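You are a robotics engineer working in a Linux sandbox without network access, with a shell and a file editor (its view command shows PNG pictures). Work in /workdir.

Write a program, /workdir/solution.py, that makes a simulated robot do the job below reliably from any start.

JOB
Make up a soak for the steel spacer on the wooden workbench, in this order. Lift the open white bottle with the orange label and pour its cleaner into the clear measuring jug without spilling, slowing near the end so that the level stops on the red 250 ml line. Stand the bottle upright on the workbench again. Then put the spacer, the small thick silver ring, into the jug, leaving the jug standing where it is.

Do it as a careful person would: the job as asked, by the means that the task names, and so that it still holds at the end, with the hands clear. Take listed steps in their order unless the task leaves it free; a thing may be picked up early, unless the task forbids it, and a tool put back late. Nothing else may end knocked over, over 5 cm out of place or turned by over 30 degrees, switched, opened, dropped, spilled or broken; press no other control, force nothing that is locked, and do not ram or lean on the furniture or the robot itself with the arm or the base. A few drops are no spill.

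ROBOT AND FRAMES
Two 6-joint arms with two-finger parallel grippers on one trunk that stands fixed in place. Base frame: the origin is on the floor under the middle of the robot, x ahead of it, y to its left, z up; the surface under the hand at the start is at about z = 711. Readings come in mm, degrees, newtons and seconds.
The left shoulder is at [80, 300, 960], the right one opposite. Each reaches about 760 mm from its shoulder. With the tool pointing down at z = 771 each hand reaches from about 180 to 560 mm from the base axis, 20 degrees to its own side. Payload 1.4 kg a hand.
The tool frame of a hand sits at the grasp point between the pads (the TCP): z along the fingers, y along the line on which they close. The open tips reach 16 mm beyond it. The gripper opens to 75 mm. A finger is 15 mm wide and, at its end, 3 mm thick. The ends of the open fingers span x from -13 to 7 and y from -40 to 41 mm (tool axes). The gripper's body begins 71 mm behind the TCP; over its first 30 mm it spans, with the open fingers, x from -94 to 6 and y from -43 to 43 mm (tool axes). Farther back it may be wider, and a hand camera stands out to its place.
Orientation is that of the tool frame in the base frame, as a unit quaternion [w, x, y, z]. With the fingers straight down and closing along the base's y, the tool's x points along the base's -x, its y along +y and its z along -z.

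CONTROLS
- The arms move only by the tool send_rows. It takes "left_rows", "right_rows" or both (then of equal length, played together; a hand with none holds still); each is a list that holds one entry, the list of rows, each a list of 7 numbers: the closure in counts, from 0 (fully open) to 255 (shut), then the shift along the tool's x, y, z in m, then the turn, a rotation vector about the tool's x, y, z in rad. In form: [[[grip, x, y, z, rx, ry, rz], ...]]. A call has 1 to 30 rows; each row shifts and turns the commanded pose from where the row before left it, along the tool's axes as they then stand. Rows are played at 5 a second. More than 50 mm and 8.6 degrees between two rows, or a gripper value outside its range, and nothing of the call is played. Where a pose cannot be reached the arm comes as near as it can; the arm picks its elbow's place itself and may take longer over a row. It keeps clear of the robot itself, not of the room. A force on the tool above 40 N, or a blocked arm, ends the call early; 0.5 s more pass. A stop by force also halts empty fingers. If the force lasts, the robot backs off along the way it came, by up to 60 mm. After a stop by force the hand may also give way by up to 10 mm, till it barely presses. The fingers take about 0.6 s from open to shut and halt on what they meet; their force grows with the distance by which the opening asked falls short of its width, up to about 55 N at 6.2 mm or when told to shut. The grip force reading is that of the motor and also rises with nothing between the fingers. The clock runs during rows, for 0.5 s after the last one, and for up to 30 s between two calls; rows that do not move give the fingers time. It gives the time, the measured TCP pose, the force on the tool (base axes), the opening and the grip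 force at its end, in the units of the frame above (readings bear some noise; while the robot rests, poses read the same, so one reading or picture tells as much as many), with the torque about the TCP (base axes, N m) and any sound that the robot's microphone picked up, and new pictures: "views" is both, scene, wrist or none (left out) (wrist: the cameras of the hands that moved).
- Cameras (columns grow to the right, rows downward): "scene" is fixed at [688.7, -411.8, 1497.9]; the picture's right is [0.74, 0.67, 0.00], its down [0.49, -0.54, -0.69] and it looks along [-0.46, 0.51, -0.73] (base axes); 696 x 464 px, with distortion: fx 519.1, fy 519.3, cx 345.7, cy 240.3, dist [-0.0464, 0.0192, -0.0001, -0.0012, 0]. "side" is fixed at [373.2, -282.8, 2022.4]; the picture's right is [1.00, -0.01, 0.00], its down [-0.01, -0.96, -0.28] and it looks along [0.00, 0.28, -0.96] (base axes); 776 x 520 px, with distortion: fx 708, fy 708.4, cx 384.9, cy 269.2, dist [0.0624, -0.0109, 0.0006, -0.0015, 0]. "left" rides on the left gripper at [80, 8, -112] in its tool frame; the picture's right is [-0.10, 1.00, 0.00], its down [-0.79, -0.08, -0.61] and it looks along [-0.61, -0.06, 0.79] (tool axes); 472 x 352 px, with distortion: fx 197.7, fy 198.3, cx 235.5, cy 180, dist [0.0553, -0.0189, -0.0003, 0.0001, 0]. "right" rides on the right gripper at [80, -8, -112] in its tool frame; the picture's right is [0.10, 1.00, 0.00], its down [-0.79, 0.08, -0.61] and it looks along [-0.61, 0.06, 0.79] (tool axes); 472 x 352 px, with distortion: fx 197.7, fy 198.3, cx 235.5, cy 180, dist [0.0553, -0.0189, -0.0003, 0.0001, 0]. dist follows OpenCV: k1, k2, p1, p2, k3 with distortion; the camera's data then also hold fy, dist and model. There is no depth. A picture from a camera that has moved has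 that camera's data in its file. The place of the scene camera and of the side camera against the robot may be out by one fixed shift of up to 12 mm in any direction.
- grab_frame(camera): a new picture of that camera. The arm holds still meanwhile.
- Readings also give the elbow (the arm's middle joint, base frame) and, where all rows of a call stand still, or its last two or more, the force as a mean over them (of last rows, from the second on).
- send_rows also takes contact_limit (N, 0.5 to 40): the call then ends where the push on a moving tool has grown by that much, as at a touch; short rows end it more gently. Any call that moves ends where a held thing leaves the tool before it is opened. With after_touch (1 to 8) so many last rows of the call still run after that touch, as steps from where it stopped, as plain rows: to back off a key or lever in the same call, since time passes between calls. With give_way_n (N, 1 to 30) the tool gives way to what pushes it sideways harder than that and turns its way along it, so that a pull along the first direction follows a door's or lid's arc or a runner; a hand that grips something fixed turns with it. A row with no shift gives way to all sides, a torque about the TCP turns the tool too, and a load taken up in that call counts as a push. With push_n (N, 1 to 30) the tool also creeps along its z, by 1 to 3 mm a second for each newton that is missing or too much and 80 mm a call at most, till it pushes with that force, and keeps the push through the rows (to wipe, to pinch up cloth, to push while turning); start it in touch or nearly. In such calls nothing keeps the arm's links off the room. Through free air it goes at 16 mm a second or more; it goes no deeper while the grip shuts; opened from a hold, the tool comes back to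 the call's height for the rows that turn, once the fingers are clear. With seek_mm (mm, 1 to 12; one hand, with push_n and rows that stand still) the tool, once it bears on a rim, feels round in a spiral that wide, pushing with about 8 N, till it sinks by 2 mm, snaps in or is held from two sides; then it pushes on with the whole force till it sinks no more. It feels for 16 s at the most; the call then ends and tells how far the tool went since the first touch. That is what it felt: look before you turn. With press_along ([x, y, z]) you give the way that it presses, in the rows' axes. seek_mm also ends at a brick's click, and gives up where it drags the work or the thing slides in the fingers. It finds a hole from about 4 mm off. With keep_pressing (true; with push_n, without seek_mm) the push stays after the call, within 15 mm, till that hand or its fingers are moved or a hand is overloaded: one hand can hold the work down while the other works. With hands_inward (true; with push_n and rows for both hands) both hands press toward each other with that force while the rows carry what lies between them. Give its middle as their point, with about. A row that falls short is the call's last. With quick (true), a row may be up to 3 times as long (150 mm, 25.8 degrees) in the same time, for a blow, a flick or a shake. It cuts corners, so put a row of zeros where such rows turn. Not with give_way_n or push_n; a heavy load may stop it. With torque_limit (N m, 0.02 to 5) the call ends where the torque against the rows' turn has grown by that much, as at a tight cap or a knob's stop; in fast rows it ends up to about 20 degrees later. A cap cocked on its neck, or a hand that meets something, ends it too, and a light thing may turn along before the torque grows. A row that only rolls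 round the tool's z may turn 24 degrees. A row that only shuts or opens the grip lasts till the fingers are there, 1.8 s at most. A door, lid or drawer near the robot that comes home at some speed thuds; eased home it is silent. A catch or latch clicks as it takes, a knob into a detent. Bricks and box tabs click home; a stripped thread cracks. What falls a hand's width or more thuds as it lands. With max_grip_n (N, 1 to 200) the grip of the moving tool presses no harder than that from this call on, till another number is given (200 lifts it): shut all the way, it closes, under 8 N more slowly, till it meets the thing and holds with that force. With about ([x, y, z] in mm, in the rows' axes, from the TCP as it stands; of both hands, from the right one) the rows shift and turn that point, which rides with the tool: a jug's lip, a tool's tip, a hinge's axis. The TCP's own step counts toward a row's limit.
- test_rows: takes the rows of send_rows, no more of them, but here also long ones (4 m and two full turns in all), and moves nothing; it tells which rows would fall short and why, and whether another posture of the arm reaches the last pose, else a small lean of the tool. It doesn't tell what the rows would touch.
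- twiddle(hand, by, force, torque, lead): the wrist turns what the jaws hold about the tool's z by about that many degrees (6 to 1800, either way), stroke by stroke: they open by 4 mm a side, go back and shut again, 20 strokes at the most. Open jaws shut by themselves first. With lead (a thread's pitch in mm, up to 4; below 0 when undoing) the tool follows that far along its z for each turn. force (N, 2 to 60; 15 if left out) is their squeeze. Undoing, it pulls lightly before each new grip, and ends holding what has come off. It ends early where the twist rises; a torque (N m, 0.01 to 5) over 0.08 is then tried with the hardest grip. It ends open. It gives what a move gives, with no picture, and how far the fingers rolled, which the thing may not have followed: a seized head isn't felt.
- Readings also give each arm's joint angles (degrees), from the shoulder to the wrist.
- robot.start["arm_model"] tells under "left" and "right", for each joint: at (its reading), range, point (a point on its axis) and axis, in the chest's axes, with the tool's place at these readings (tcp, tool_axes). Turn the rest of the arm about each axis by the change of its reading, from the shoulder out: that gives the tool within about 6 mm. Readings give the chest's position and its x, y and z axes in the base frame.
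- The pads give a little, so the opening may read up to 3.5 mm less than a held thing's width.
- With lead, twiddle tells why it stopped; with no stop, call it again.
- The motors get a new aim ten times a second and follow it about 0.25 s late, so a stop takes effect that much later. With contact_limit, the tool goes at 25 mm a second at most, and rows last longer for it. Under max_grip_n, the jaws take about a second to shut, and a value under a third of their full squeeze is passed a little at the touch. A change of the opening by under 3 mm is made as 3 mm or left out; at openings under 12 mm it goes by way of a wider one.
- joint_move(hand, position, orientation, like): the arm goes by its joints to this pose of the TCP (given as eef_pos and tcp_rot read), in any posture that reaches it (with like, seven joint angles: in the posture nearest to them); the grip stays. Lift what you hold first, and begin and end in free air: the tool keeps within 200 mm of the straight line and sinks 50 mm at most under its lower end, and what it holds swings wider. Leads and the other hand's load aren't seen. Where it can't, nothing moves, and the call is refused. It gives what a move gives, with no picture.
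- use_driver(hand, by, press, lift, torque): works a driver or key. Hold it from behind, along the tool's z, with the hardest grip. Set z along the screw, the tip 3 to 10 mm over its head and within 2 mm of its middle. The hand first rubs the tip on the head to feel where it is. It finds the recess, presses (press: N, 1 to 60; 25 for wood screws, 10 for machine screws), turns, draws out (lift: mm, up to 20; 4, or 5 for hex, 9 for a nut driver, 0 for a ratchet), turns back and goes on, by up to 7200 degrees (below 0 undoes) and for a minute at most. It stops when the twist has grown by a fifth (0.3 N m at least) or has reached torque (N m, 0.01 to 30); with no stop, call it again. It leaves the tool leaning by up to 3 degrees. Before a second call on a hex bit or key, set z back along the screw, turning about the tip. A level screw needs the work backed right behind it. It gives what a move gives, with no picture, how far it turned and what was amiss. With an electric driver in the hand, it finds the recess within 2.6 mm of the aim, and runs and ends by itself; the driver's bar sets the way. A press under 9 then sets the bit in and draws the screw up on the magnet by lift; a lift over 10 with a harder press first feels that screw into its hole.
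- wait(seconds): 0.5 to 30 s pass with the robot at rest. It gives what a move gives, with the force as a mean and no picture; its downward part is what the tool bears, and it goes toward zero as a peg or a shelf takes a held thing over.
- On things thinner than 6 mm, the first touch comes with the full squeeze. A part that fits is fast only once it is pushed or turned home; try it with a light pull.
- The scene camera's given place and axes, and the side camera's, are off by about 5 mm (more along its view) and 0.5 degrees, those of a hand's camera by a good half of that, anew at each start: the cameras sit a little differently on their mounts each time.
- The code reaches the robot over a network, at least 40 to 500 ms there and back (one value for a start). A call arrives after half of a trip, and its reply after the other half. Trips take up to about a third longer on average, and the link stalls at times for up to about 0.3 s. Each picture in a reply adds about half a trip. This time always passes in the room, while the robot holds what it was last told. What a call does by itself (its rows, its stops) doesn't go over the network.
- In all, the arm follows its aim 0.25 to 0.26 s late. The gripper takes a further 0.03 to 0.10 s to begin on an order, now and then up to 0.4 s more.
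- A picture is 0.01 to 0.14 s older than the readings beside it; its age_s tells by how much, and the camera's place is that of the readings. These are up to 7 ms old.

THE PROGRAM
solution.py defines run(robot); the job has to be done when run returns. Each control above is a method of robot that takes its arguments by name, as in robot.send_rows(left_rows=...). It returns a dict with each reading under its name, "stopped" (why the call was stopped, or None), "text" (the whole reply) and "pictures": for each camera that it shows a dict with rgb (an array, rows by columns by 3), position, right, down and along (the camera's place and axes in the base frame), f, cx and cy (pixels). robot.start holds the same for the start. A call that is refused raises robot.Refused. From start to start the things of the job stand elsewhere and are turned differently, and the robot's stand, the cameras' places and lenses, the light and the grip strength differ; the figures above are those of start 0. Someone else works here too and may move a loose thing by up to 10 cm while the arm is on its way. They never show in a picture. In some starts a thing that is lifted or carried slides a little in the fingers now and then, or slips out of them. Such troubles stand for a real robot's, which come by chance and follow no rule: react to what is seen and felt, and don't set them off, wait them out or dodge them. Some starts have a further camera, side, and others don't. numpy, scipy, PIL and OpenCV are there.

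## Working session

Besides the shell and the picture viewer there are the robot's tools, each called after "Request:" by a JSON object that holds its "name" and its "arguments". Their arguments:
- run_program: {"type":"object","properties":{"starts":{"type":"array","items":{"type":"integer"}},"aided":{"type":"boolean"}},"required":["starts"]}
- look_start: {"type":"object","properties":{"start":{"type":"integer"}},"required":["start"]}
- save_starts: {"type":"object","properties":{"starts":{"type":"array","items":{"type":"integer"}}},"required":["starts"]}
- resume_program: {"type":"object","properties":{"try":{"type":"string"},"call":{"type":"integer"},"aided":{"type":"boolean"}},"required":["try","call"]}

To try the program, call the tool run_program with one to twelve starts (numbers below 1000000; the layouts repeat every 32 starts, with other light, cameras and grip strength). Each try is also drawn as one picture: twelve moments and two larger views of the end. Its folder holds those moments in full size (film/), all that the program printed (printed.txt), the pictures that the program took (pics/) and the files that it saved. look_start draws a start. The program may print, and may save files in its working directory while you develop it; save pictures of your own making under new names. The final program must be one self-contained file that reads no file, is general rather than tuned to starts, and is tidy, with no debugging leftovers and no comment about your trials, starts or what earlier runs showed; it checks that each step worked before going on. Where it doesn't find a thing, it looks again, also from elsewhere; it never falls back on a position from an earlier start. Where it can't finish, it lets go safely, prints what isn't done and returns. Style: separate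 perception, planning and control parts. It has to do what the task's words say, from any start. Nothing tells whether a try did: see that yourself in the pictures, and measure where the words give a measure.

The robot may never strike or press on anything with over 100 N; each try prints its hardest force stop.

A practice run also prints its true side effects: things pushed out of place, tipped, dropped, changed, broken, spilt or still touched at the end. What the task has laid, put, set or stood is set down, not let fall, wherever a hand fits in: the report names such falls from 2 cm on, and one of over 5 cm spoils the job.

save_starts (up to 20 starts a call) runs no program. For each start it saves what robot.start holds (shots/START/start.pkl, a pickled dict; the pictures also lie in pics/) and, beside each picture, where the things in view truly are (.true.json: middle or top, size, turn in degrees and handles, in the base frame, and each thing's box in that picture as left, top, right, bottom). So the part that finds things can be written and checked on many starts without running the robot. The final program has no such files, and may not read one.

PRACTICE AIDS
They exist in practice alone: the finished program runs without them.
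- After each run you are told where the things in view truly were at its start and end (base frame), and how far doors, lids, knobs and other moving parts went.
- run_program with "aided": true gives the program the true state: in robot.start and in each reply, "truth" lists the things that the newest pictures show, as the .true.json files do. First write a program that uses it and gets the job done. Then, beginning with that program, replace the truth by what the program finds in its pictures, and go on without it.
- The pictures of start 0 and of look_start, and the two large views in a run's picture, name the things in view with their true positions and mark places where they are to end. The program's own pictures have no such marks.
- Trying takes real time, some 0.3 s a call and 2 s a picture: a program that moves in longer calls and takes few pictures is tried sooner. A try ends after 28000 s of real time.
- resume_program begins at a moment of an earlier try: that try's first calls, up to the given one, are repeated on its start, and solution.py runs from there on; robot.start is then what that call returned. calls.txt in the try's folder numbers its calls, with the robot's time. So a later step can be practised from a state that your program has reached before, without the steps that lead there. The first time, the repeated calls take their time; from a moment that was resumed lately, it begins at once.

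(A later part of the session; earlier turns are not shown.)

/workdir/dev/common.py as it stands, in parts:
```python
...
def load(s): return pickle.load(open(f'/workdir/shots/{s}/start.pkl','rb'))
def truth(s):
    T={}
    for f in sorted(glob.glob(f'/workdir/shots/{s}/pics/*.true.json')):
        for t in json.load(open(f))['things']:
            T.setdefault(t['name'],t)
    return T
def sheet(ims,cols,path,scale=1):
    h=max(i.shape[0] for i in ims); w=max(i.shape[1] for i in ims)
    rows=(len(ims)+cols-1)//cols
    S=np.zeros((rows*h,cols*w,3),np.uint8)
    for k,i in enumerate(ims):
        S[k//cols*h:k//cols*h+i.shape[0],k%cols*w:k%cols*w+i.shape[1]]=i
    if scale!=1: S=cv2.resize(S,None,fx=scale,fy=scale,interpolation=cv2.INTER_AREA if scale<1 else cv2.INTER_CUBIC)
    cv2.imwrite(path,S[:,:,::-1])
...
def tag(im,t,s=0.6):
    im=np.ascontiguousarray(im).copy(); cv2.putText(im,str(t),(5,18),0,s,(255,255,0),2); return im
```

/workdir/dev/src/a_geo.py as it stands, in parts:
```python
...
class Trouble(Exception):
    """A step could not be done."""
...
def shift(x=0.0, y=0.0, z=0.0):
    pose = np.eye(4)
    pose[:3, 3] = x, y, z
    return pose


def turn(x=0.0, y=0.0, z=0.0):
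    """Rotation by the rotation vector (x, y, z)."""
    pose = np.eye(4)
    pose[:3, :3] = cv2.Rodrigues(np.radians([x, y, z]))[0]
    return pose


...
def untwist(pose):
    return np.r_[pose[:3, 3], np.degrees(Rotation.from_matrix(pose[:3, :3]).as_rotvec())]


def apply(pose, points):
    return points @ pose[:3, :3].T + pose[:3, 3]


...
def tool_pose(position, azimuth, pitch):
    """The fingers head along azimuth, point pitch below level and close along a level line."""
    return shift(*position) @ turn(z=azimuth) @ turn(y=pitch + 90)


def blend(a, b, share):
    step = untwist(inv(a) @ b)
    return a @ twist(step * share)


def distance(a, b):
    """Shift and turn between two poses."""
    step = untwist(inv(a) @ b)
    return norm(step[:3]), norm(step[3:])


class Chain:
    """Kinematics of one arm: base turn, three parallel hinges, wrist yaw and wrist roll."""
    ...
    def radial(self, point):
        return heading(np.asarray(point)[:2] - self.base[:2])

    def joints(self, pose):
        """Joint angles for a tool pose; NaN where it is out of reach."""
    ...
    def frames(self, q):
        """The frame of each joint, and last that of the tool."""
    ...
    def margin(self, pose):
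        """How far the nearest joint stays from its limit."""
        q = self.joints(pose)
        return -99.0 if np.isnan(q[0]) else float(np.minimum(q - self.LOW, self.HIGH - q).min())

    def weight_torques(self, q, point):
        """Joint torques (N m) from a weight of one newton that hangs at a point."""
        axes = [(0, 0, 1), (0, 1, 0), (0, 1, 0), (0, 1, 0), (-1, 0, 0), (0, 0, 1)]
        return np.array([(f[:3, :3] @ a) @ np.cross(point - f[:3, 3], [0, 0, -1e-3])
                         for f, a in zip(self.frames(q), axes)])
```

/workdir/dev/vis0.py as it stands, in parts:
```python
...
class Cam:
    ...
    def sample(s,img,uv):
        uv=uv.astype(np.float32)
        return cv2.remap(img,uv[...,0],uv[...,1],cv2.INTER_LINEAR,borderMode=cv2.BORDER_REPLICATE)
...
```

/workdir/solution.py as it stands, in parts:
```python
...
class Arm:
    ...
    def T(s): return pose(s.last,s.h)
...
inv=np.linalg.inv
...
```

```bash
cd /workdir/dev; cat > src/d_arm.py <<'EOF'

# ======================================================================================
# Control
# ======================================================================================

class Link:
    """The robot's controls, with the newest readings."""

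    def __init__(self, robot):
        self.robot = robot
        self.readings = robot.start
        self.fixed_cameras = [name for name in ("side", "scene") if name in robot.start["pictures"]]

    def play(self, side, rows, **options):
        try:
            self.readings = self.robot.send_rows(**{side + "_rows": [rows]}, **options)
        except self.robot.Refused as refusal:
            raise Trouble(f"a move was refused ({refusal})")
        return self.readings["stopped"]

    def wait(self, seconds):
        self.readings = self.robot.wait(seconds=seconds)

    def picture(self, camera):
        return Picture(self.robot.grab_frame(camera=camera)["pictures"][camera])


class Arm:
    """One arm. Its joints are springs with friction, so the command has to lead the wanted pose."""
    STIFFNESS = np.radians([80, 80, 80, 10, 10, 10])
    FRICTION = np.array([0.15, 0.5, 0.45, 0.3, 0.45, 0.4])
    TOLERANCE = np.array([0.1, 0.15, 0.15, 0.3, 0.3, 0.4])
    MOST_LEAD = np.array([1.5, 2.5, 2.5, 4.0, 4.0, 4.0])

    def __init__(self, link, side):
        self.link, self.side, self.chain = link, side, Chain(side)
        self.goal = self.command = self.pose
        self.lead = np.zeros(6)
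        self.weight, self.weight_at = 0.0, np.zeros(3)
        self.closure = 0

    @property
    def pose(self):
        w, x, y, z = self.link.readings[self.side + "_tcp_rot"]
        pose = shift(*self.link.readings[self.side + "_eef_pos"])
        pose[:3, :3] = Rotation.from_quat([x, y, z, w]).as_matrix()
        return pose

    @property
    def opening(self):
        return self.link.readings[self.side + "_grip_width"]

    def sag(self, q):
        """Joint deflections under one newton of load."""
        point = apply(self.chain.frames(q)[-1], self.weight_at)
        return self.chain.weight_torques(q, point) / self.STIFFNESS

    def _command_for(self, goal, weight, lead):
        q = self.chain.joints(goal)
        if np.isnan(q[0]):
            raise Trouble("a pose is out of reach")
        return self.chain.frames(q + lead - weight * self.sag(q))[-1]

    def _play(self, commands, **options):
        for first in range(0, len(commands), 30):
            rows = []
            for command in commands[first:first + 30]:
                step = untwist(inv(self.command) @ command)
                rows.append([self.closure, *map(float, np.r_[step[:3] / 1000, np.radians(step[3:])])])
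                self.command = command
            stopped = self.link.play(self.side, rows, **options)
            if stopped:
                self.goal = self.command = self.pose
                self.lead = np.zeros(6)
                raise Stopped(stopped)

    def move(self, *goals, speed=150.0, spin=30.0, weight=None, lead=None, **options):
        """Go straight through the goals; the borne weight and the lead change on the way."""
        path = []
        for goal in goals:
            start = path[-1] if path else self.goal
            mm, degrees = distance(start, goal)
            count = int(np.ceil(5 * max(mm / speed, degrees / spin, 1e-3 if weight is None else 0.8)))
            path += [blend(start, goal, (i + 1) / count) for i in range(count)]
        weights = np.linspace(self.weight, self.weight if weight is None else weight, len(path) + 1)[1:]
        leads = np.linspace(self.lead, np.zeros(6) if lead is None else lead, len(path) + 1)[1:]
        commands = [self._command_for(*step) for step in zip(path, weights, leads)]
        self.goal, self.weight, self.lead = path[-1], weights[-1], leads[-1]
        self._play(commands, **options)

    def _lead_toward(self, goal):
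        """The lead that takes each joint from where it rests to the goal."""
        now = self.chain.joints(self.pose)
        way = self.chain.joints(goal) - now
        held = self.chain.joints(self.goal) + self.lead - now
        sign = np.sign(way)
        pulling = sign * np.maximum(sign * held, self.FRICTION)
        return np.nan_to_num(np.clip(np.where(abs(way) > self.TOLERANCE, pulling, held), -self.MOST_LEAD, self.MOST_LEAD))

    def place(self, goal, speed=60.0, spin=15.0, rounds=3, within=1.5):
        """Go to a pose and work off what friction leaves of the way."""
        for _ in range(rounds):
            self.move(goal, speed=speed, spin=spin, lead=self._lead_toward(goal))
            mm, degrees = distance(self.pose, goal)
            if mm < within and degrees < 0.6 * within:
                break

    def grip(self, closure, force=200):
        self.closure = closure
        self._play([self.command] * 4, max_grip_n=force)


class Stopped(Trouble):
    """The robot ended a move early."""
EOF
cat > shim.py <<'EOF'

# ---- dev shim ----
import pickle, traceback, time
np.set_printoptions(precision=1,suppress=True,linewidth=200)
class Rec:
    def __init__(s,r): s.r=r;s.start=r.start;s.Refused=r.Refused;s.log=[('start',{},s.strip(r.start))];s.truth={}; s.upd(r.start)
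    def upd(s,rep):
        for t in rep.get('truth') or []: s.truth[t['name']]=t
    def strip(s,rep): return {k:v for k,v in rep.items() if k not in('pictures','arm_model')}
    def __getattr__(s,n):
        def f(**kw):
            rep=getattr(s.r,n)(**kw);s.log.append((n,kw,s.strip(rep)));s.upd(rep);return rep
        return f
REC=[None];NOTES=[]
def note(*a): NOTES.append((len(REC[0].log)-1,)+a)
_run=run
def run(robot):
    r=REC[0]=Rec(robot)
    try: _run(r)
    except Exception: traceback.print_exc()
    pickle.dump((r.log,NOTES),open('log.pkl','wb'))
EOF
cat > e5.py <<'EOF'
class Picture:
    def __init__(s,p): pass
def run(robot):
    link=Link(robot);R=Arm(link,'right');L=Arm(link,'left');T=robot.truth;rng=np.random.default_rng(int(abs(robot.start['pictures']['scene']['position'][0])))
    b=T['bath cleaner bottle'];j=T['measuring jug'];y=np.radians(j['yaw']);jy=j['yaw'];j=np.array(j['centre'][:2])-15*np.array([np.cos(y),np.sin(y)]);sp=np.array(T['thick steel spacer']['centre'][:2]);by=b['yaw'];b=np.array(b['centre'][:2])
    def pic(c,t): link.picture(c);note('pic',c,t)
    for A,s in((R,-1),(L,1)):
        p=A.pose[:3,3];az=A.chain.radial(p)
        A.move(tool_pose([p[0],p[1],925],0,84),tool_pose([p[0],p[1],1000],az,62),tool_pose([310,s*420,1020],-s*25,58))
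    for c in link.fixed_cameras+['left','right']: pic(c,'look')
    az0=R.chain.radial(b)+rng.uniform(-40,40)
    N=tool_pose([b[0],b[1],711+226],az0,55)
    R.move(shift(z=20)@N@shift(z=-70));pic('right','neck70');R.place(shift(z=10)@N@shift(z=-30));note('place',R.goal,R.pose);pic('right','neck30');R.place(N);note('place',R.goal,R.pose);pic('right','neck0')
    R.move(shift(z=20)@N@shift(z=-70))
    G=lambda az,k,dz:shift(b[0],b[1],711+dz)@turn(z=az)@tool_pose([-4-k,0,128],0,28)
    az=max(range(0,100,5),key=lambda az:R.chain.margin(G(az,75,15)))
    R.move(G(az,70,160),G(az,100,100),G(az,100,30));pic('right','body100');R.place(G(az,80,15));note('place',R.goal,R.pose);pic('right','body80')
    R.move(G(az,100,100),G(az,70,170),tool_pose([310,-420,1020],25,58))
    # spacer
    az=L.chain.radial(sp);S=tool_pose([sp[0],sp[1],735],az,70)
    L.move(shift(z=220)@S,shift(z=150)@S);pic('left','sp150');L.place(shift(z=70)@S);note('place',L.goal,L.pose);pic('left','sp70');L.place(shift(z=30)@S);note('place',L.goal,L.pose);pic('left','sp30');L.move(shift(z=220)@S)
    J=tool_pose([j[0],j[1],930],L.chain.radial(j),62)
    L.move(shift(z=20)@J,J);pic('left','jug930');L.move(shift(z=-50)@J);pic('left','jug880');L.move(J)
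    for az,ph,z in((-75,28,810),(-60,35,825),(10,28,810)):
        back=150;O=tool_pose([j[0]-back*np.cos(np.radians(az)),j[1]-back*np.sin(np.radians(az)),z],az,ph)
        if min(L.chain.margin(O),L.chain.margin(shift(z=940-z)@O))<0 or az==10: continue
        L.move(shift(z=940-z)@O,O);pic('left','obs');L.move(shift(z=940-z)@O)
    for c in link.fixed_cameras: pic(c,'end')
EOF
cat src/a_geo.py src/d_arm.py e5.py shim.py > ../solution.py; python -c "import ast;ast.parse(open('../solution.py').read())"
```

```text
(no output)
```

Request:
{"name": "run_program", "arguments": {"starts": [32,37,38,41,42,45], "aided": true}}

```text
start 32: the program ran to its end; ended at 52 s after 44 calls; force stops 0; side effects: none; picture: runs/008_start32/film.png
truly, at the start (base frame, mm): bath cleaner bottle middle [382.0, -142.0, 835.0], turned 149.0 degrees; measuring jug middle [417.0, 23.0, 783.0], turned 179.0 degrees; wooden workbench top [610.0, -87.0, 711.0], turned -90.0 degrees; thick steel spacer middle [435.0, 157.0, 720.0], turned -100.0 degrees; lid middle [450.0, -380.0, 723.0], turned -90.0 degrees; red bar bush middle [560.0, -260.0, 733.0], turned -90.0 degrees; red bar bush middle [570.0, -350.0, 733.0], turned -90.0 degrees; two-core probe lead middle [618.0, 343.0, 714.0]; red test probe middle [550.0, 503.0, 722.0], turned 90.0 degrees; short end link nut middle [615.0, -110.0, 759.0], turned 90.0 degrees; long end link nut middle [550.0, 45.0, 759.0], turned -90.0 degrees; grease tub lid middle [680.0, -430.0, 760.0], turned -90.0 degrees; long end link middle [550.0, -56.0, 742.0], turned -90.0 degrees; grease tub middle [680.0, -430.0, 736.0], turned -90.0 degrees; test supply power key middle [705.0, 424.0, 738.0], slid to -0.0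 (shut 0.0, open 2.0); short end link middle [615.0, -34.0, 742.0], turned 90.0 degrees
truly, at the end (base frame, mm): bath cleaner bottle middle [382.0, -142.0, 835.0], turned 149.0 degrees; measuring jug middle [417.0, 23.0, 783.0], turned 179.0 degrees; wooden workbench top [610.0, -87.0, 711.0], turned -90.0 degrees; thick steel spacer middle [435.0, 157.0, 720.0], turned -100.0 degrees; long end link nut middle [550.0, 45.0, 759.0], turned -90.0 degrees; lid middle [450.0, -380.0, 723.0], turned -90.0 degrees; long end link middle [550.0, -56.0, 742.0], turned -90.0 degrees; vice jaw middle [260.0, -670.0, 781.0], slid to 0.0 (shut 0.0, open 80.0); short end link middle [615.0, -34.0, 742.0], turned 90.0 degrees; vice screw bar middle [185.0, -670.0, 757.0], turned to 0.0 degrees (shut 0.0, open 200.0); two-core probe lead middle [618.0, 343.0, 714.0]; red bar bush middle [570.0, -350.0, 733.0], turned -90.0 degrees; short end link nut middle [615.0, -110.0, 759.0], turned 90.0 degrees; parts scale tare button middle [714.0, 115.0, 730.0], slid to -0.0 (shut 0.0, open 2.0); red bar bush middle [560.0, -260.0, 733.0], turned -90.0 degrees; steel parts dish middle [540.0, -620.0, 732.0], turned -90.0 degrees
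truly, parts that move: test supply power key slides from 0 (shut) to 2 (open) mm: -0 at the start, -0 to -0 on the way, -0 at the end; vice jaw slides from 0 (shut) to 80 (open) mm: 0 at the start, 0 to 0 on the way, 0 at the end; parts scale tare button slides from 0 (shut) to 2 (open) mm: -0 at the start, -0 to -0 on the way, -0 at the end; vice screw bar turns from 0 (shut) to 200 (open) degrees: 0 at the start, 0 to 0 on the way, 0 at the end; parts bath run key slides from 0 (shut) to 2 (open) mm: -0 at the start, -0 to -0 on the way, -0 at the end

start 37: the program ran to its end; ended at 51 s after 45 calls; force stops 0; side effects: none; picture: runs/008_start37/film.png
truly, at the start (base frame, mm): bath cleaner bottle middle [471.0, -285.0, 835.0], turned 173.0 degrees; measuring jug middle [505.0, 28.0, 783.0], turned 148.0 degrees; wooden workbench top [710.0, -87.0, 711.0], turned -90.0 degrees; thick steel spacer middle [466.0, 252.0, 720.0], turned -171.0 degrees; lid middle [550.0, -380.0, 723.0], turned -90.0 degrees; red test probe middle [650.0, 503.0, 722.0], turned 90.0 degrees; two-core probe lead middle [718.0, 343.0, 714.0]; long end link nut middle [650.0, 45.0, 759.0], turned -90.0 degrees; red bar bush middle [660.0, -260.0, 733.0], turned -90.0 degrees; vice jaw middle [360.0, -670.0, 781.0], slid to 0.0 (shut 0.0, open 80.0); red bar bush middle [670.0, -350.0, 733.0], turned -90.0 degrees
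truly, at the end (base frame, mm): bath cleaner bottle middle [471.0, -285.0, 835.0], turned 173.0 degrees; measuring jug middle [505.0, 28.0, 783.0], turned 148.0 degrees; wooden workbench top [710.0, -87.0, 711.0], turned -90.0 degrees; thick steel spacer middle [466.0, 252.0, 720.0], turned -171.0 degrees; long end link nut middle [650.0, 45.0, 759.0], turned -90.0 degrees; long end link middle [650.0, -56.0, 742.0], turned -90.0 degrees; vice jaw middle [360.0, -670.0, 781.0], slid to 0.0 (shut 0.0, open 80.0); vice screw bar middle [285.0, -670.0, 757.0], turned to 0.0 degrees (shut 0.0, open 200.0); lid middle [550.0, -380.0, 723.0], turned -90.0 degrees; short end link middle [715.0, -34.0, 742.0], turned 90.0 degrees; two-core probe lead middle [718.0, 343.0, 714.0]; short end link nut middle [715.0, -110.0, 759.0], turned 90.0 degrees; parts scale tare button middle [814.0, 115.0, 730.0], slid to -0.0 (shut 0.0, open 2.0)
truly, parts that move: vice jaw slides from 0 (shut) to 80 (open) mm: 0 at the start, 0 to 0 on the way, 0 at the end; vice screw bar turns from 0 (shut) to 200 (open) degrees: 0 at the start, 0 to 0 on the way, 0 at the end; parts bath run key slides from 0 (shut) to 2 (open) mm: -0 at the start, -0 to -0 on the way, -0 at the end; parts scale tare button slides from 0 (shut) to 2 (open) mm: -0 at the start, -0 to -0 on the way, -0 at the end; test supply power key slides from 0 (shut) to 2 (open) mm: -0 at the start, -0 to -0 on the way, -0 at the end

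start 38: the program ran to its end; ended at 60 s after 44 calls; force stops 0; side effects: none; picture: runs/008_start38/film.png
truly, at the start (base frame, mm): bath cleaner bottle middle [456.0, -252.0, 835.0], turned -130.0 degrees; measuring jug middle [520.0, 43.0, 783.0], turned 70.0 degrees; wooden workbench top [710.0, -37.0, 711.0], turned -90.0 degrees; thick steel spacer middle [573.0, 332.0, 720.0], turned 80.0 degrees; lid middle [550.0, -330.0, 723.0], turned -90.0 degrees; vice jaw middle [360.0, -620.0, 781.0], slid to 0.0 (shut 0.0, open 80.0); vice screw bar middle [285.0, -620.0, 757.0], turned to 0.0 degrees (shut 0.0, open 200.0); long end link nut middle [650.0, 95.0, 759.0], turned -90.0 degrees; two-core probe lead middle [718.0, 393.0, 714.0]; red test probe middle [650.0, 553.0, 722.0], turned 90.0 degrees; red bar bush middle [670.0, -300.0, 733.0], turned -90.0 degrees; red bar bush middle [660.0, -210.0, 733.0], turned -90.0 degrees; long end link middle [650.0, -6.0, 742.0], turned -90.0 degrees
truly, at the end (base frame, mm): bath cleaner bottle middle [456.0, -252.0, 835.0], turned -130.0 degrees; measuring jug middle [520.0, 43.0, 783.0], turned 70.0 degrees; wooden workbench top [710.0, -37.0, 711.0], turned -90.0 degrees; thick steel spacer middle [573.0, 332.0, 720.0], turned 80.0 degrees; long end link nut middle [650.0, 95.0, 759.0], turned -90.0 degrees; vice jaw middle [360.0, -620.0, 781.0], slid to 0.0 (shut 0.0, open 80.0); long end link middle [650.0, -6.0, 742.0], turned -90.0 degrees; vice screw bar middle [285.0, -620.0, 757.0], turned to 0.0 degrees (shut 0.0, open 200.0); short end link middle [715.0, 16.0, 742.0], turned 90.0 degrees; lid middle [550.0, -330.0, 723.0], turned -90.0 degrees; short end link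 nut middle [715.0, -60.0, 759.0], turned 90.0 degrees; two-core probe lead middle [718.0, 393.0, 714.0]; parts scale tare button middle [814.0, 165.0, 730.0], slid to -0.0 (shut 0.0, open 2.0)
truly, parts that move: vice jaw slides from 0 (shut) to 80 (open) mm: 0 at the start, 0 to 0 on the way, 0 at the end; vice screw bar turns from 0 (shut) to 200 (open) degrees: 0 at the start, 0 to 0 on the way, 0 at the end; test supply power key slides from 0 (shut) to 2 (open) mm: -0 at the start, -0 to -0 on the way, -0 at the end; parts scale tare button slides from 0 (shut) to 2 (open) mm: -0 at the start, -0 to -0 on the way, -0 at the end; parts bath run key slides from 0 (shut) to 2 (open) mm: -0 at the start, -0 to -0 on the way, -0 at the end

start 41: the program ran to its end; ended at 53 s after 45 calls; force stops 0; side effects: none; picture: runs/008_start41/film.png
truly, at the start (base frame, mm): bath cleaner bottle middle [337.0, -278.0, 835.0], turned -116.0 degrees; measuring jug middle [460.0, 33.0, 783.0], turned -21.0 degrees; wooden workbench top [660.0, -137.0, 711.0], turned -90.0 degrees; thick steel spacer middle [403.0, 172.0, 720.0], turned 21.0 degrees; lid middle [500.0, -430.0, 723.0], turned -90.0 degrees; red bar bush middle [610.0, -310.0, 733.0], turned -90.0 degrees; red bar bush middle [620.0, -400.0, 733.0], turned -90.0 degrees; red test probe middle [600.0, 453.0, 722.0], turned 90.0 degrees; two-core probe lead middle [668.0, 293.0, 714.0]; short end link nut middle [665.0, -160.0, 759.0], turned 90.0 degrees; long end link middle [600.0, -106.0, 742.0], turned -90.0 degrees; short end link middle [665.0, -84.0, 742.0], turned 90.0 degrees; long end link nut middle [600.0, -5.0, 759.0], turned -90.0 degrees; test supply power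 key middle [755.0, 374.0, 738.0], slid to -0.0 (shut 0.0, open 2.0); grease tub lid middle [730.0, -480.0, 760.0], turned -90.0 degrees; grease tub middle [730.0, -480.0, 736.0], turned -90.0 degrees
truly, at the end (base frame, mm): bath cleaner bottle middle [337.0, -278.0, 835.0], turned -116.0 degrees; measuring jug middle [461.0, 30.0, 783.0], turned -22.0 degrees; wooden workbench top [660.0, -137.0, 711.0], turned -90.0 degrees; thick steel spacer middle [403.0, 172.0, 720.0], turned 21.0 degrees; long end link nut middle [600.0, -5.0, 759.0], turned -90.0 degrees; lid middle [500.0, -430.0, 723.0], turned -90.0 degrees; vice jaw middle [310.0, -720.0, 781.0], slid to 0.0 (shut 0.0, open 80.0); two-core probe lead middle [668.0, 293.0, 714.0]; long end link middle [600.0, -106.0, 742.0], turned -90.0 degrees; vice screw bar middle [235.0, -720.0, 757.0], turned to 0.0 degrees (shut 0.0, open 200.0); red bar bush middle [620.0, -400.0, 733.0], turned -90.0 degrees; red test probe middle [600.0, 453.0, 722.0], turned 90.0 degrees; red bar bush middle [610.0, -310.0, 733.0], turned -90.0 degrees; short end link middle [665.0, -84.0, 742.0], turned 90.0 degrees
truly, parts that move: test supply power key slides from 0 (shut) to 2 (open) mm: -0 at the start, -0 to -0 on the way, -0 at the end; vice jaw slides from 0 (shut) to 80 (open) mm: 0 at the start, 0 to 0 on the way, 0 at the end; vice screw bar turns from 0 (shut) to 200 (open) degrees: 0 at the start, 0 to 0 on the way, 0 at the end; parts scale tare button slides from 0 (shut) to 2 (open) mm: -0 at the start, -0 to -0 on the way, -0 at the end

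start 42: the program ran to its end; ended at 53 s after 43 calls; force stops 0; side effects: none; picture: runs/008_start42/film.png
truly, at the start (base frame, mm): bath cleaner bottle middle [493.0, -81.0, 835.0], turned -21.0 degrees; measuring jug middle [518.0, 79.0, 783.0], turned 18.0 degrees; wooden workbench top [710.0, -37.0, 711.0], turned -90.0 degrees; thick steel spacer middle [451.0, 305.0, 720.0], turned -4.0 degrees; lid middle [550.0, -330.0, 723.0], turned -90.0 degrees; red bar bush middle [670.0, -300.0, 733.0], turned -90.0 degrees; red bar bush middle [660.0, -210.0, 733.0], turned -90.0 degrees; vice jaw middle [360.0, -620.0, 781.0], slid to 0.0 (shut 0.0, open 80.0); long end link nut middle [650.0, 95.0, 759.0], turned -90.0 degrees; vice screw bar middle [285.0, -620.0, 757.0], turned to 0.0 degrees (shut 0.0, open 200.0); two-core probe lead middle [718.0, 393.0, 714.0]; red test probe middle [650.0, 553.0, 722.0], turned 90.0 degrees; steel parts dish middle [640.0, -570.0, 732.0], turned -90.0 degrees; grease tub lid middle [780.0, -380.0, 760.0], turned -90.0 degrees; long end link middle [650.0, -6.0, 742.0], turned -90.0 degrees; short end link nut middle [715.0, -60.0, 759.0], turned 90.0 degrees
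truly, at the end (base frame, mm): bath cleaner bottle middle [493.0, -81.0, 835.0], turned -21.0 degrees; measuring jug middle [518.0, 79.0, 783.0], turned 18.0 degrees; wooden workbench top [710.0, -37.0, 711.0], turned -90.0 degrees; thick steel spacer middle [451.0, 305.0, 720.0], turned -4.0 degrees; long end link nut middle [650.0, 95.0, 759.0], turned -90.0 degrees; vice jaw middle [360.0, -620.0, 781.0], slid to 0.0 (shut 0.0, open 80.0); vice screw bar middle [285.0, -620.0, 757.0], turned to 0.0 degrees (shut 0.0, open 200.0); long end link middle [650.0, -6.0, 742.0], turned -90.0 degrees; lid middle [550.0, -330.0, 723.0], turned -90.0 degrees; short end link middle [715.0, 16.0, 742.0], turned 90.0 degrees; two-core probe lead middle [718.0, 393.0, 714.0]; short end link nut middle [715.0, -60.0, 759.0], turned 90.0 degrees; parts scale tare button middle [814.0, 165.0, 730.0], slid to -0.0 (shut 0.0, open 2.0)
truly, parts that move: vice jaw slides from 0 (shut) to 80 (open) mm: 0 at the start, 0 to 0 on the way, 0 at the end; vice screw bar turns from 0 (shut) to 200 (open) degrees: 0 at the start, 0 to 0 on the way, 0 at the end; parts bath run key slides from 0 (shut) to 2 (open) mm: -0 at the start, -0 to -0 on the way, -0 at the end; parts scale tare button slides from 0 (shut) to 2 (open) mm: -0 at the start, -0 to -0 on the way, -0 at the end; test supply power key slides from 0 (shut) to 2 (open) mm: -0 at the start, -0 to -0 on the way, -0 at the end

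start 45: the program ran to its end; ended at 58 s after 43 calls; force stops 0; side effects: none; picture: runs/008_start45/film.png
truly, at the start (base frame, mm): bath cleaner bottle middle [372.0, -192.0, 835.0], turned 102.0 degrees; measuring jug middle [380.0, 57.0, 783.0], turned 163.0 degrees; wooden workbench top [660.0, -37.0, 711.0], turned -90.0 degrees; thick steel spacer middle [337.0, 187.0, 720.0], turned -179.0 degrees; lid middle [500.0, -330.0, 723.0], turned -90.0 degrees; red bar bush middle [620.0, -300.0, 733.0], turned -90.0 degrees; red bar bush middle [610.0, -210.0, 733.0], turned -90.0 degrees; long end link nut middle [600.0, 95.0, 759.0], turned -90.0 degrees; two-core probe lead middle [668.0, 393.0, 714.0]; vice jaw middle [310.0, -620.0, 781.0], slid to 0.0 (shut 0.0, open 80.0); red test probe middle [600.0, 553.0, 722.0], turned 90.0 degrees; grease tub lid middle [730.0, -380.0, 760.0], turned -90.0 degrees; steel parts dish middle [590.0, -570.0, 732.0], turned -90.0 degrees; grease tub middle [730.0, -380.0, 736.0], turned -90.0 degrees; short end link nut middle [665.0, -60.0, 759.0], turned 90.0 degrees; long end link middle [600.0, -6.0, 742.0], turned -90.0 degrees
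truly, at the end (base frame, mm): bath cleaner bottle middle [372.0, -192.0, 835.0], turned 102.0 degrees; measuring jug middle [383.0, 52.0, 783.0], turned 161.0 degrees; wooden workbench top [660.0, -37.0, 711.0], turned -90.0 degrees; thick steel spacer middle [337.0, 187.0, 720.0], turned -179.0 degrees; vice jaw middle [310.0, -620.0, 781.0], slid to 0.0 (shut 0.0, open 80.0); vice screw bar middle [235.0, -620.0, 757.0], turned to 0.0 degrees (shut 0.0, open 200.0); long end link nut middle [600.0, 95.0, 759.0], turned -90.0 degrees; lid middle [500.0, -330.0, 723.0], turned -90.0 degrees; long end link middle [600.0, -6.0, 742.0], turned -90.0 degrees; steel parts dish middle [590.0, -570.0, 732.0], turned -90.0 degrees; red bar bush middle [620.0, -300.0, 733.0], turned -90.0 degrees; short end link middle [665.0, 16.0, 742.0], turned 90.0 degrees
truly, parts that move: vice jaw slides from 0 (shut) to 80 (open) mm: 0 at the start, 0 to 0 on the way, 0 at the end; parts scale tare button slides from 0 (shut) to 2 (open) mm: -0 at the start, -0 to -0 on the way, -0 at the end; vice screw bar turns from 0 (shut) to 200 (open) degrees: 0 at the start, 0 to 0 on the way, 0 at the end
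```

```bash
cd /workdir/dev; cat >> common.py <<'EOF'
def runlog(run):
    d=glob.glob(f'/workdir/runs/{run}*')[0];log,notes=pickle.load(open(d+'/log.pkl','rb'));return d,log,notes
def getpic(d,n,cam):
    f=f'{d}/pics/{n:03d}_{cam}.png'
    j=f[:-4]+'.json'
    import os
    if not os.path.exists(j): j=f'{d}/pics/000_{cam}.json'
    p=json.load(open(j)); p={k:(np.array(v) if isinstance(v,list) else v) for k,v in p.items()}
    p['rgb']=cv2.imread(f)[:,:,::-1].copy();return p
def truth_at(log,n):
    T={}
    for l in log[:n+1]:
        for t in l[2].get('truth') or []: T[t['name']]=t
    return T
def reading_at(log,n):
    return [l[2] for l in log[:n+1] if 'left_eef_pos' in l[2]][-1]
EOF
ls ../runs/008_start45/pics | tr '\n' ' '; python -c "
from common import *
ims=[]
for r in('008_start45','008_start38'):
  d,log,notes=runlog(r)
  for n in notes:
    if n[1]=='pic' and n[2] in('left','right'):
        ims.append(tag(getpic(d,n[0],n[2])['rgb'][::-1,::-1],n[3]));print(n,truth_at(log,n[0])['measuring jug']['centre'])
  sheet(ims,4,f'../v/{r[-2:]}.png');ims=[]
"
```

```text
000_left.json 000_left.png 000_right.json 000_right.png 000_scene.json 000_scene.png 000_side.json 000_side.png 004_side.json 004_side.png 005_scene.json 005_scene.png 006_left.json 006_left.png 007_right.json 007_right.png 009_right.json 009_right.png 012_right.json 012_right.png 016_right.json 016_right.png 020_right.json 020_right.png 023_right.json 023_right.png 027_left.json 027_left.png 031_left.json 031_left.png 035_left.json 035_left.png 039_left.json 039_left.png 041_left.json 041_left.png 045_left.json 045_left.png 048_left.json 048_left.png 051_side.json 051_side.png 052_scene.json 052_scene.png [ WARN:0@0.016] global loadsave.cpp:275 findDecoder imread_('/workdir/runs/008_start45/pics/005_left.png'):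 can't open/read file: check file path/integrity
Traceback (most recent call last):
  File "<string>", line 8, in <module>
    ims.append(tag(getpic(d,n[0],n[2])['rgb'][::-1,::-1],n[3]));print(n,truth_at(log,n[0])['measuring jug']['centre'])
                   ~~~~~~^^^^^^^^^^^^^
  File "/workdir/dev/common.py", line 33, in getpic
    p['rgb']=cv2.imread(f)[:,:,::-1].copy();return p
             ~~~~~~~~~~~~~^^^^^^^^^^
TypeError: 'NoneType' object is not subscriptable
```

View /workdir/v/45.png

```text
The path /workdir/v/45.png does not exist. Please provide a valid path.
```

```bash
cd /workdir/dev; cat >> common.py <<'EOF'
def getpic(d,n,cam=None,log=None,_c={}):
    if d not in _c:
        log=pickle.load(open(d+'/log.pkl','rb'))[0]
        fs=[f for f in sorted(glob.glob(d+'/pics/*.png'),key=lambda f:int(f.split('/')[-1].split('_')[0])) if not f.split('/')[-1].startswith('000')]
        _c[d]=dict(zip([i for i,l in enumerate(log) if l[0]=='grab_frame'],fs))
    f=_c[d][n] if n else f'{d}/pics/000_{cam}.png'
    p=json.load(open(f[:-4]+'.json')); p={k:(np.array(v) if isinstance(v,list) else v) for k,v in p.items()}
    p['rgb']=cv2.imread(f)[:,:,::-1].copy();p['cam']=f.split('_')[-1][:-4];return p
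EOF
head -12 ../runs/008_start45/calls.txt; python -c "
from common import *
ims=[]
for r in('008_start45','008_start38'):
  d,log,notes=runlog(r)
  for n in notes:
    if n[1]=='pic' and n[2] in('left','right'):
        ims.append(tag(getpic(d,n[0],n[2])['rgb'][::-1,::-1],n[3]));print(n,truth_at(log,n[0])['measuring jug']['centre'],end='')
  sheet(ims,4,f'../v/{r[-2:]}.png');ims=[]
"
```

```text
1 3.1 s send_rows
2 6.2 s send_rows
3 6.4 s grab_frame
4 6.8 s grab_frame
5 7.3 s grab_frame
6 7.7 s grab_frame
7 10.2 s send_rows
8 10.5 s grab_frame
9 12.5 s send_rows
10 12.8 s grab_frame
11 14.6 s send_rows
12 15.6 s send_rows
(5, 'pic', 'left', 'look') [380.0, 57.0, 783.0](6, 'pic', 'right', 'look') [380.0, 57.0, 783.0](8, 'pic', 'right', 'neck70') [380.0, 57.0, 783.0](10, 'pic', 'right', 'neck30') [380.0, 57.0, 783.0](14, 'pic', 'right', 'neck0') [380.0, 57.0, 783.0](17, 'pic', 'right', 'body100') [380.0, 57.0, 783.0](19, 'pic', 'right', 'body80') [380.0, 57.0, 783.0](22, 'pic', 'left', 'sp150') [380.0, 57.0, 783.0](26, 'pic', 'left', 'sp70') [380.0, 57.0, 783.0](29, 'pic', 'left', 'sp30') [383.0, 52.0, 783.0](32, 'pic', 'left', 'jug930') [383.0, 52.0, 783.0](34, 'pic', 'left', 'jug880') [383.0, 52.0, 783.0](37, 'pic', 'left', 'obs') [383.0, 52.0, 783.0](40, 'pic', 'left', 'obs') [383.0, 52.0, 783.0](5, 'pic', 'left', 'look') [520.0, 43.0, 783.0](6, 'pic', 'right', 'look') [520.0, 43.0, 783.0](8, 'pic', 'right', 'neck70') [520.0, 43.0, 783.0](10, 'pic', 'right', 'neck30') [520.0, 43.0, 783.0](14, 'pic', 'right', 'neck0') [520.0, 43.0, 783.0](17, 'pic', 'right', 'body100') [520.0, 43.0, 783.0](20, 'pic', 'right', 'body80') [520.0, 43.0, 783.0](23, 'pic', 'left', 'sp150') [520.0, 43.0, 783.0](26, 'pic', 'left', 'sp70') [520.0, 43.0, 783.0](30, 'pic', 'left', 'sp30') [520.0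, 43.0, 783.0](33, 'pic', 'left', 'jug930') [520.0, 43.0, 783.0](35, 'pic', 'left', 'jug880') [520.0, 43.0, 783.0](38, 'pic', 'left', 'obs') [520.0, 43.0, 783.0](41, 'pic', 'left', 'obs') [520.0, 43.0, 783.0]
```

View /workdir/v/45.png

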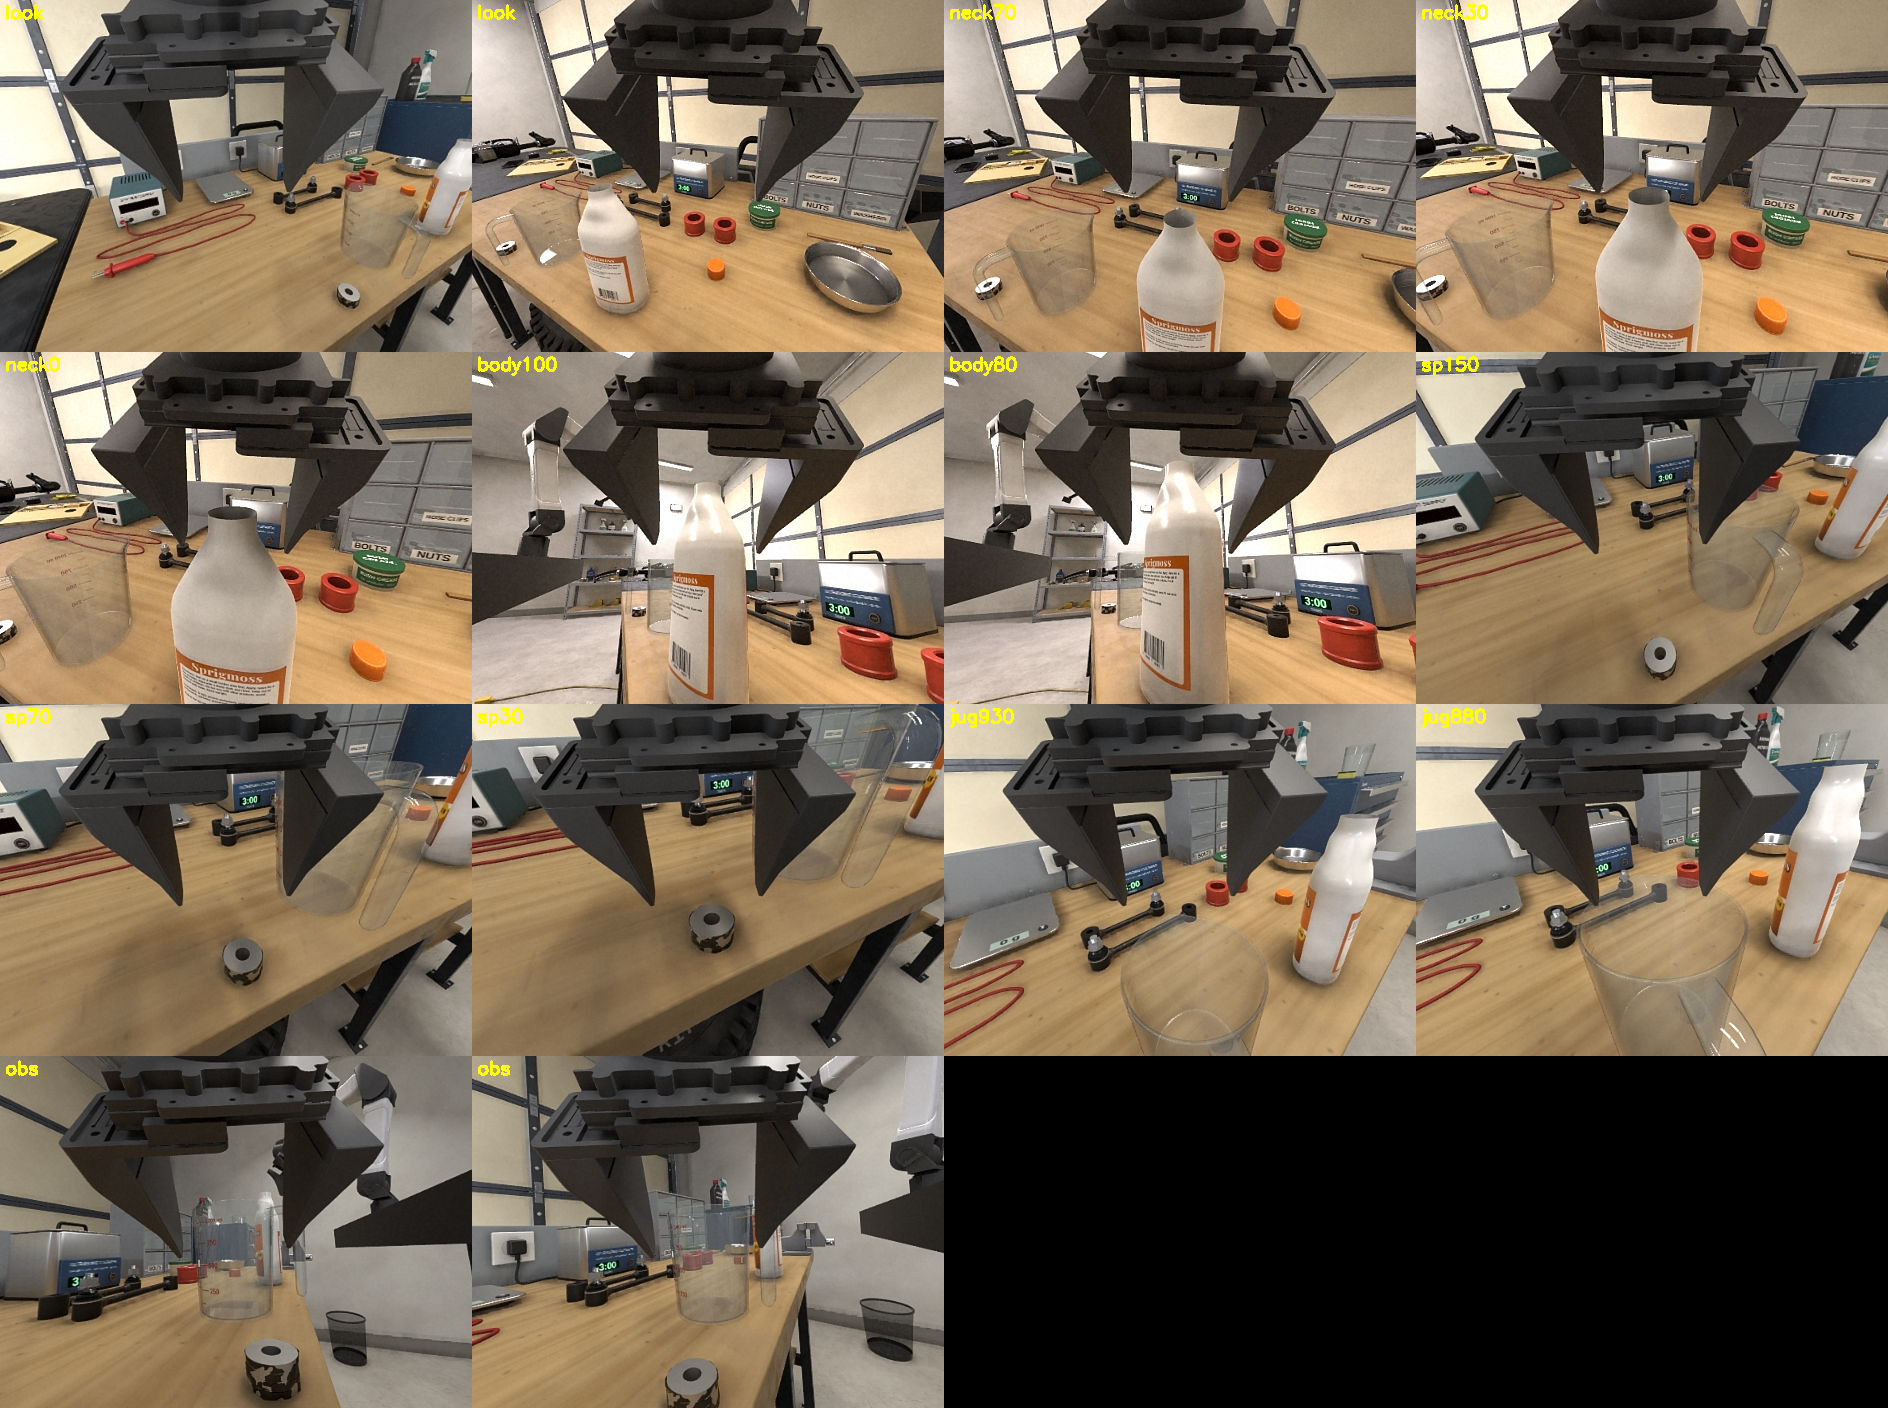

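```bash
cd /workdir/dev; python -c "
from common import *
ims=[];mx={}
for r in('32','37','38','41','42','45'):
  d,log,notes=runlog('008_start'+r);k=0
  for n in notes:
    if n[1]=='pic' and n[2] in('left','right'):
        p=getpic(d,n[0],n[2]);mx.setdefault((r,n[2]),[]).append(p['rgb'].max(2))
        if n[3]=='obs' and k==0: k=1;ims.append(tag(cv2.resize(p['rgb'][::-1,::-1][120:290,160:320],None,fx=3,fy=3,interpolation=cv2.INTER_CUBIC),r))
  print(r,[(getpic(d,0,c)['f'],getpic(d,0,c)['cx'],getpic(d,0,c)['cy']) for c in('left','right')])
for c in('left','right'):
  m=np.max(mx['38',c],0);im=np.repeat(m[...,None],3,2)
  for v in range(0,472,20): im[:4,v]=(255,0,0);im[v%340,:4]=(255,0,0)
  ims.append(im)
sheet(ims,4,'../v/a.png')
"
```

```text
32 [(197.7, 235.5, 180.0), (197.7, 235.5, 180.0)]
37 [(197.7, 235.5, 180.0), (197.7, 235.5, 180.0)]
38 [(197.7, 235.5, 180.0), (197.7, 235.5, 180.0)]
41 [(197.7, 235.5, 180.0), (197.7, 235.5, 180.0)]
42 [(197.7, 235.5, 180.0), (197.7, 235.5, 180.0)]
45 [(197.7, 235.5, 180.0), (197.7, 235.5, 180.0)]
```

View /workdir/v/a.png

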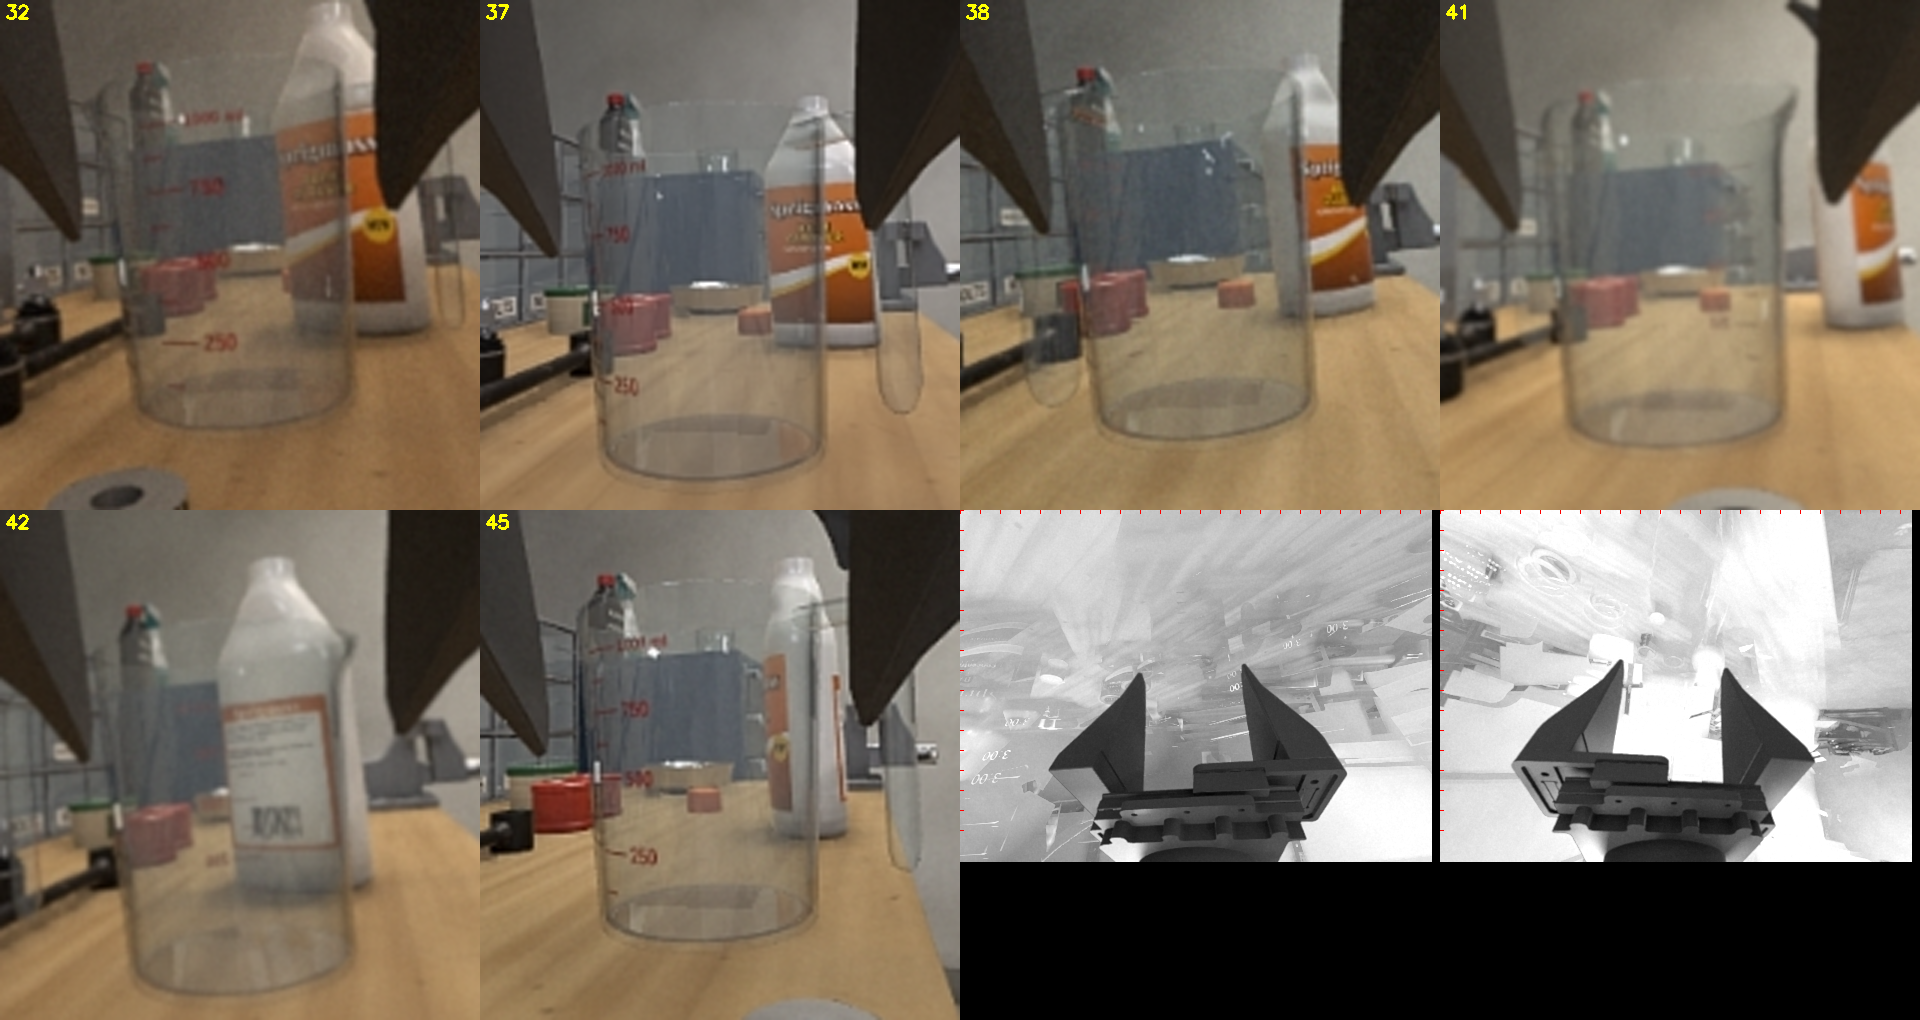

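```bash
cd /workdir/dev; cat > t3.py <<'EOF'
from common import *;from vis0 import Cam,ap,inv;from kin import pose
np.set_printoptions(precision=1,suppress=True,linewidth=200)
Y,Z=np.meshgrid(np.arange(-100,100,.25),np.arange(30,-95,-.25));ims=[]
def plane(p,T): 
    cam=Cam(p);return cam.sample(p['rgb'].max(2),cam.px(ap(inv(cam.pose)@T,np.stack([3+0*Y,Y,Z],-1))))
for r in('32','37','38','41','42','45'):
  d,log,notes=runlog('008_start'+r)
  for c in('left','right'):
    m=np.max([plane(getpic(d,n[0],c),pose(reading_at(log,n[0]),c)) for n in notes if n[1]=='pic' and n[2]==c],0)
    im=np.repeat(m[...,None],3,2)
    for v in range(0,800,40): im[:6,v]=(255,0,0)
    for v in range(0,500,40): im[v,:6]=(255,0,0)
    for s in(-1,1): cv2.circle(im,(int(400+s*150),56),3,(0,255,0),-1)
    if r in('32','38','45'): ims.append(tag(im,r+c))
    dark=m<100;o=[]
    for s in(-1,1):
        w=dark&(abs(Y-s*38)<10)&(Z>-5);z=Z[w].max();o+=[Y[w&(Z>z-2)].mean(),z]
    print(r,c,np.array(o),(inv(pose(reading_at(log,0),c))@Cam(getpic(d,0,c)).pose)[:3,3])
sheet(ims,2,'../v/a.png',.8)
EOF
python t3.py
```

```text
32 left [-40.8  14.8  39.   18.2] [  79.8    8.1 -111.7]
32 right [-39.   17.2  41.7  19.2] [  80.2   -8.5 -111.1]
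37 left [-42.9  25.2  40.5  26. ] [  80.     8.  -112.2]
37 right [-39.2  18.   40.3  17.8] [  80.5   -8.3 -111.4]
38 left [-42.3  14.8  35.7  15.2] [  80.1    8.  -111.9]
38 right [-43.   19.8  37.9  20.5] [  79.1   -8.2 -111.3]
41 left [-41.5  12.2  37.2  13.2] [  80.3    7.9 -112.2]
41 right [-40.   19.5  40.6  20.8] [  80.    -7.1 -111.1]
42 left [-45.8  22.8  37.2  24. ] [  80.6    8.4 -111.9]
42 right [-43.8  18.   36.   18.2] [  79.9   -8.3 -111.3]
45 left [-41.1  18.2  42.1  19.2] [  80.2    7.3 -112. ]
45 right [-38.3  20.5  41.8  20.5] [  79.5   -7.7 -111.3]
```

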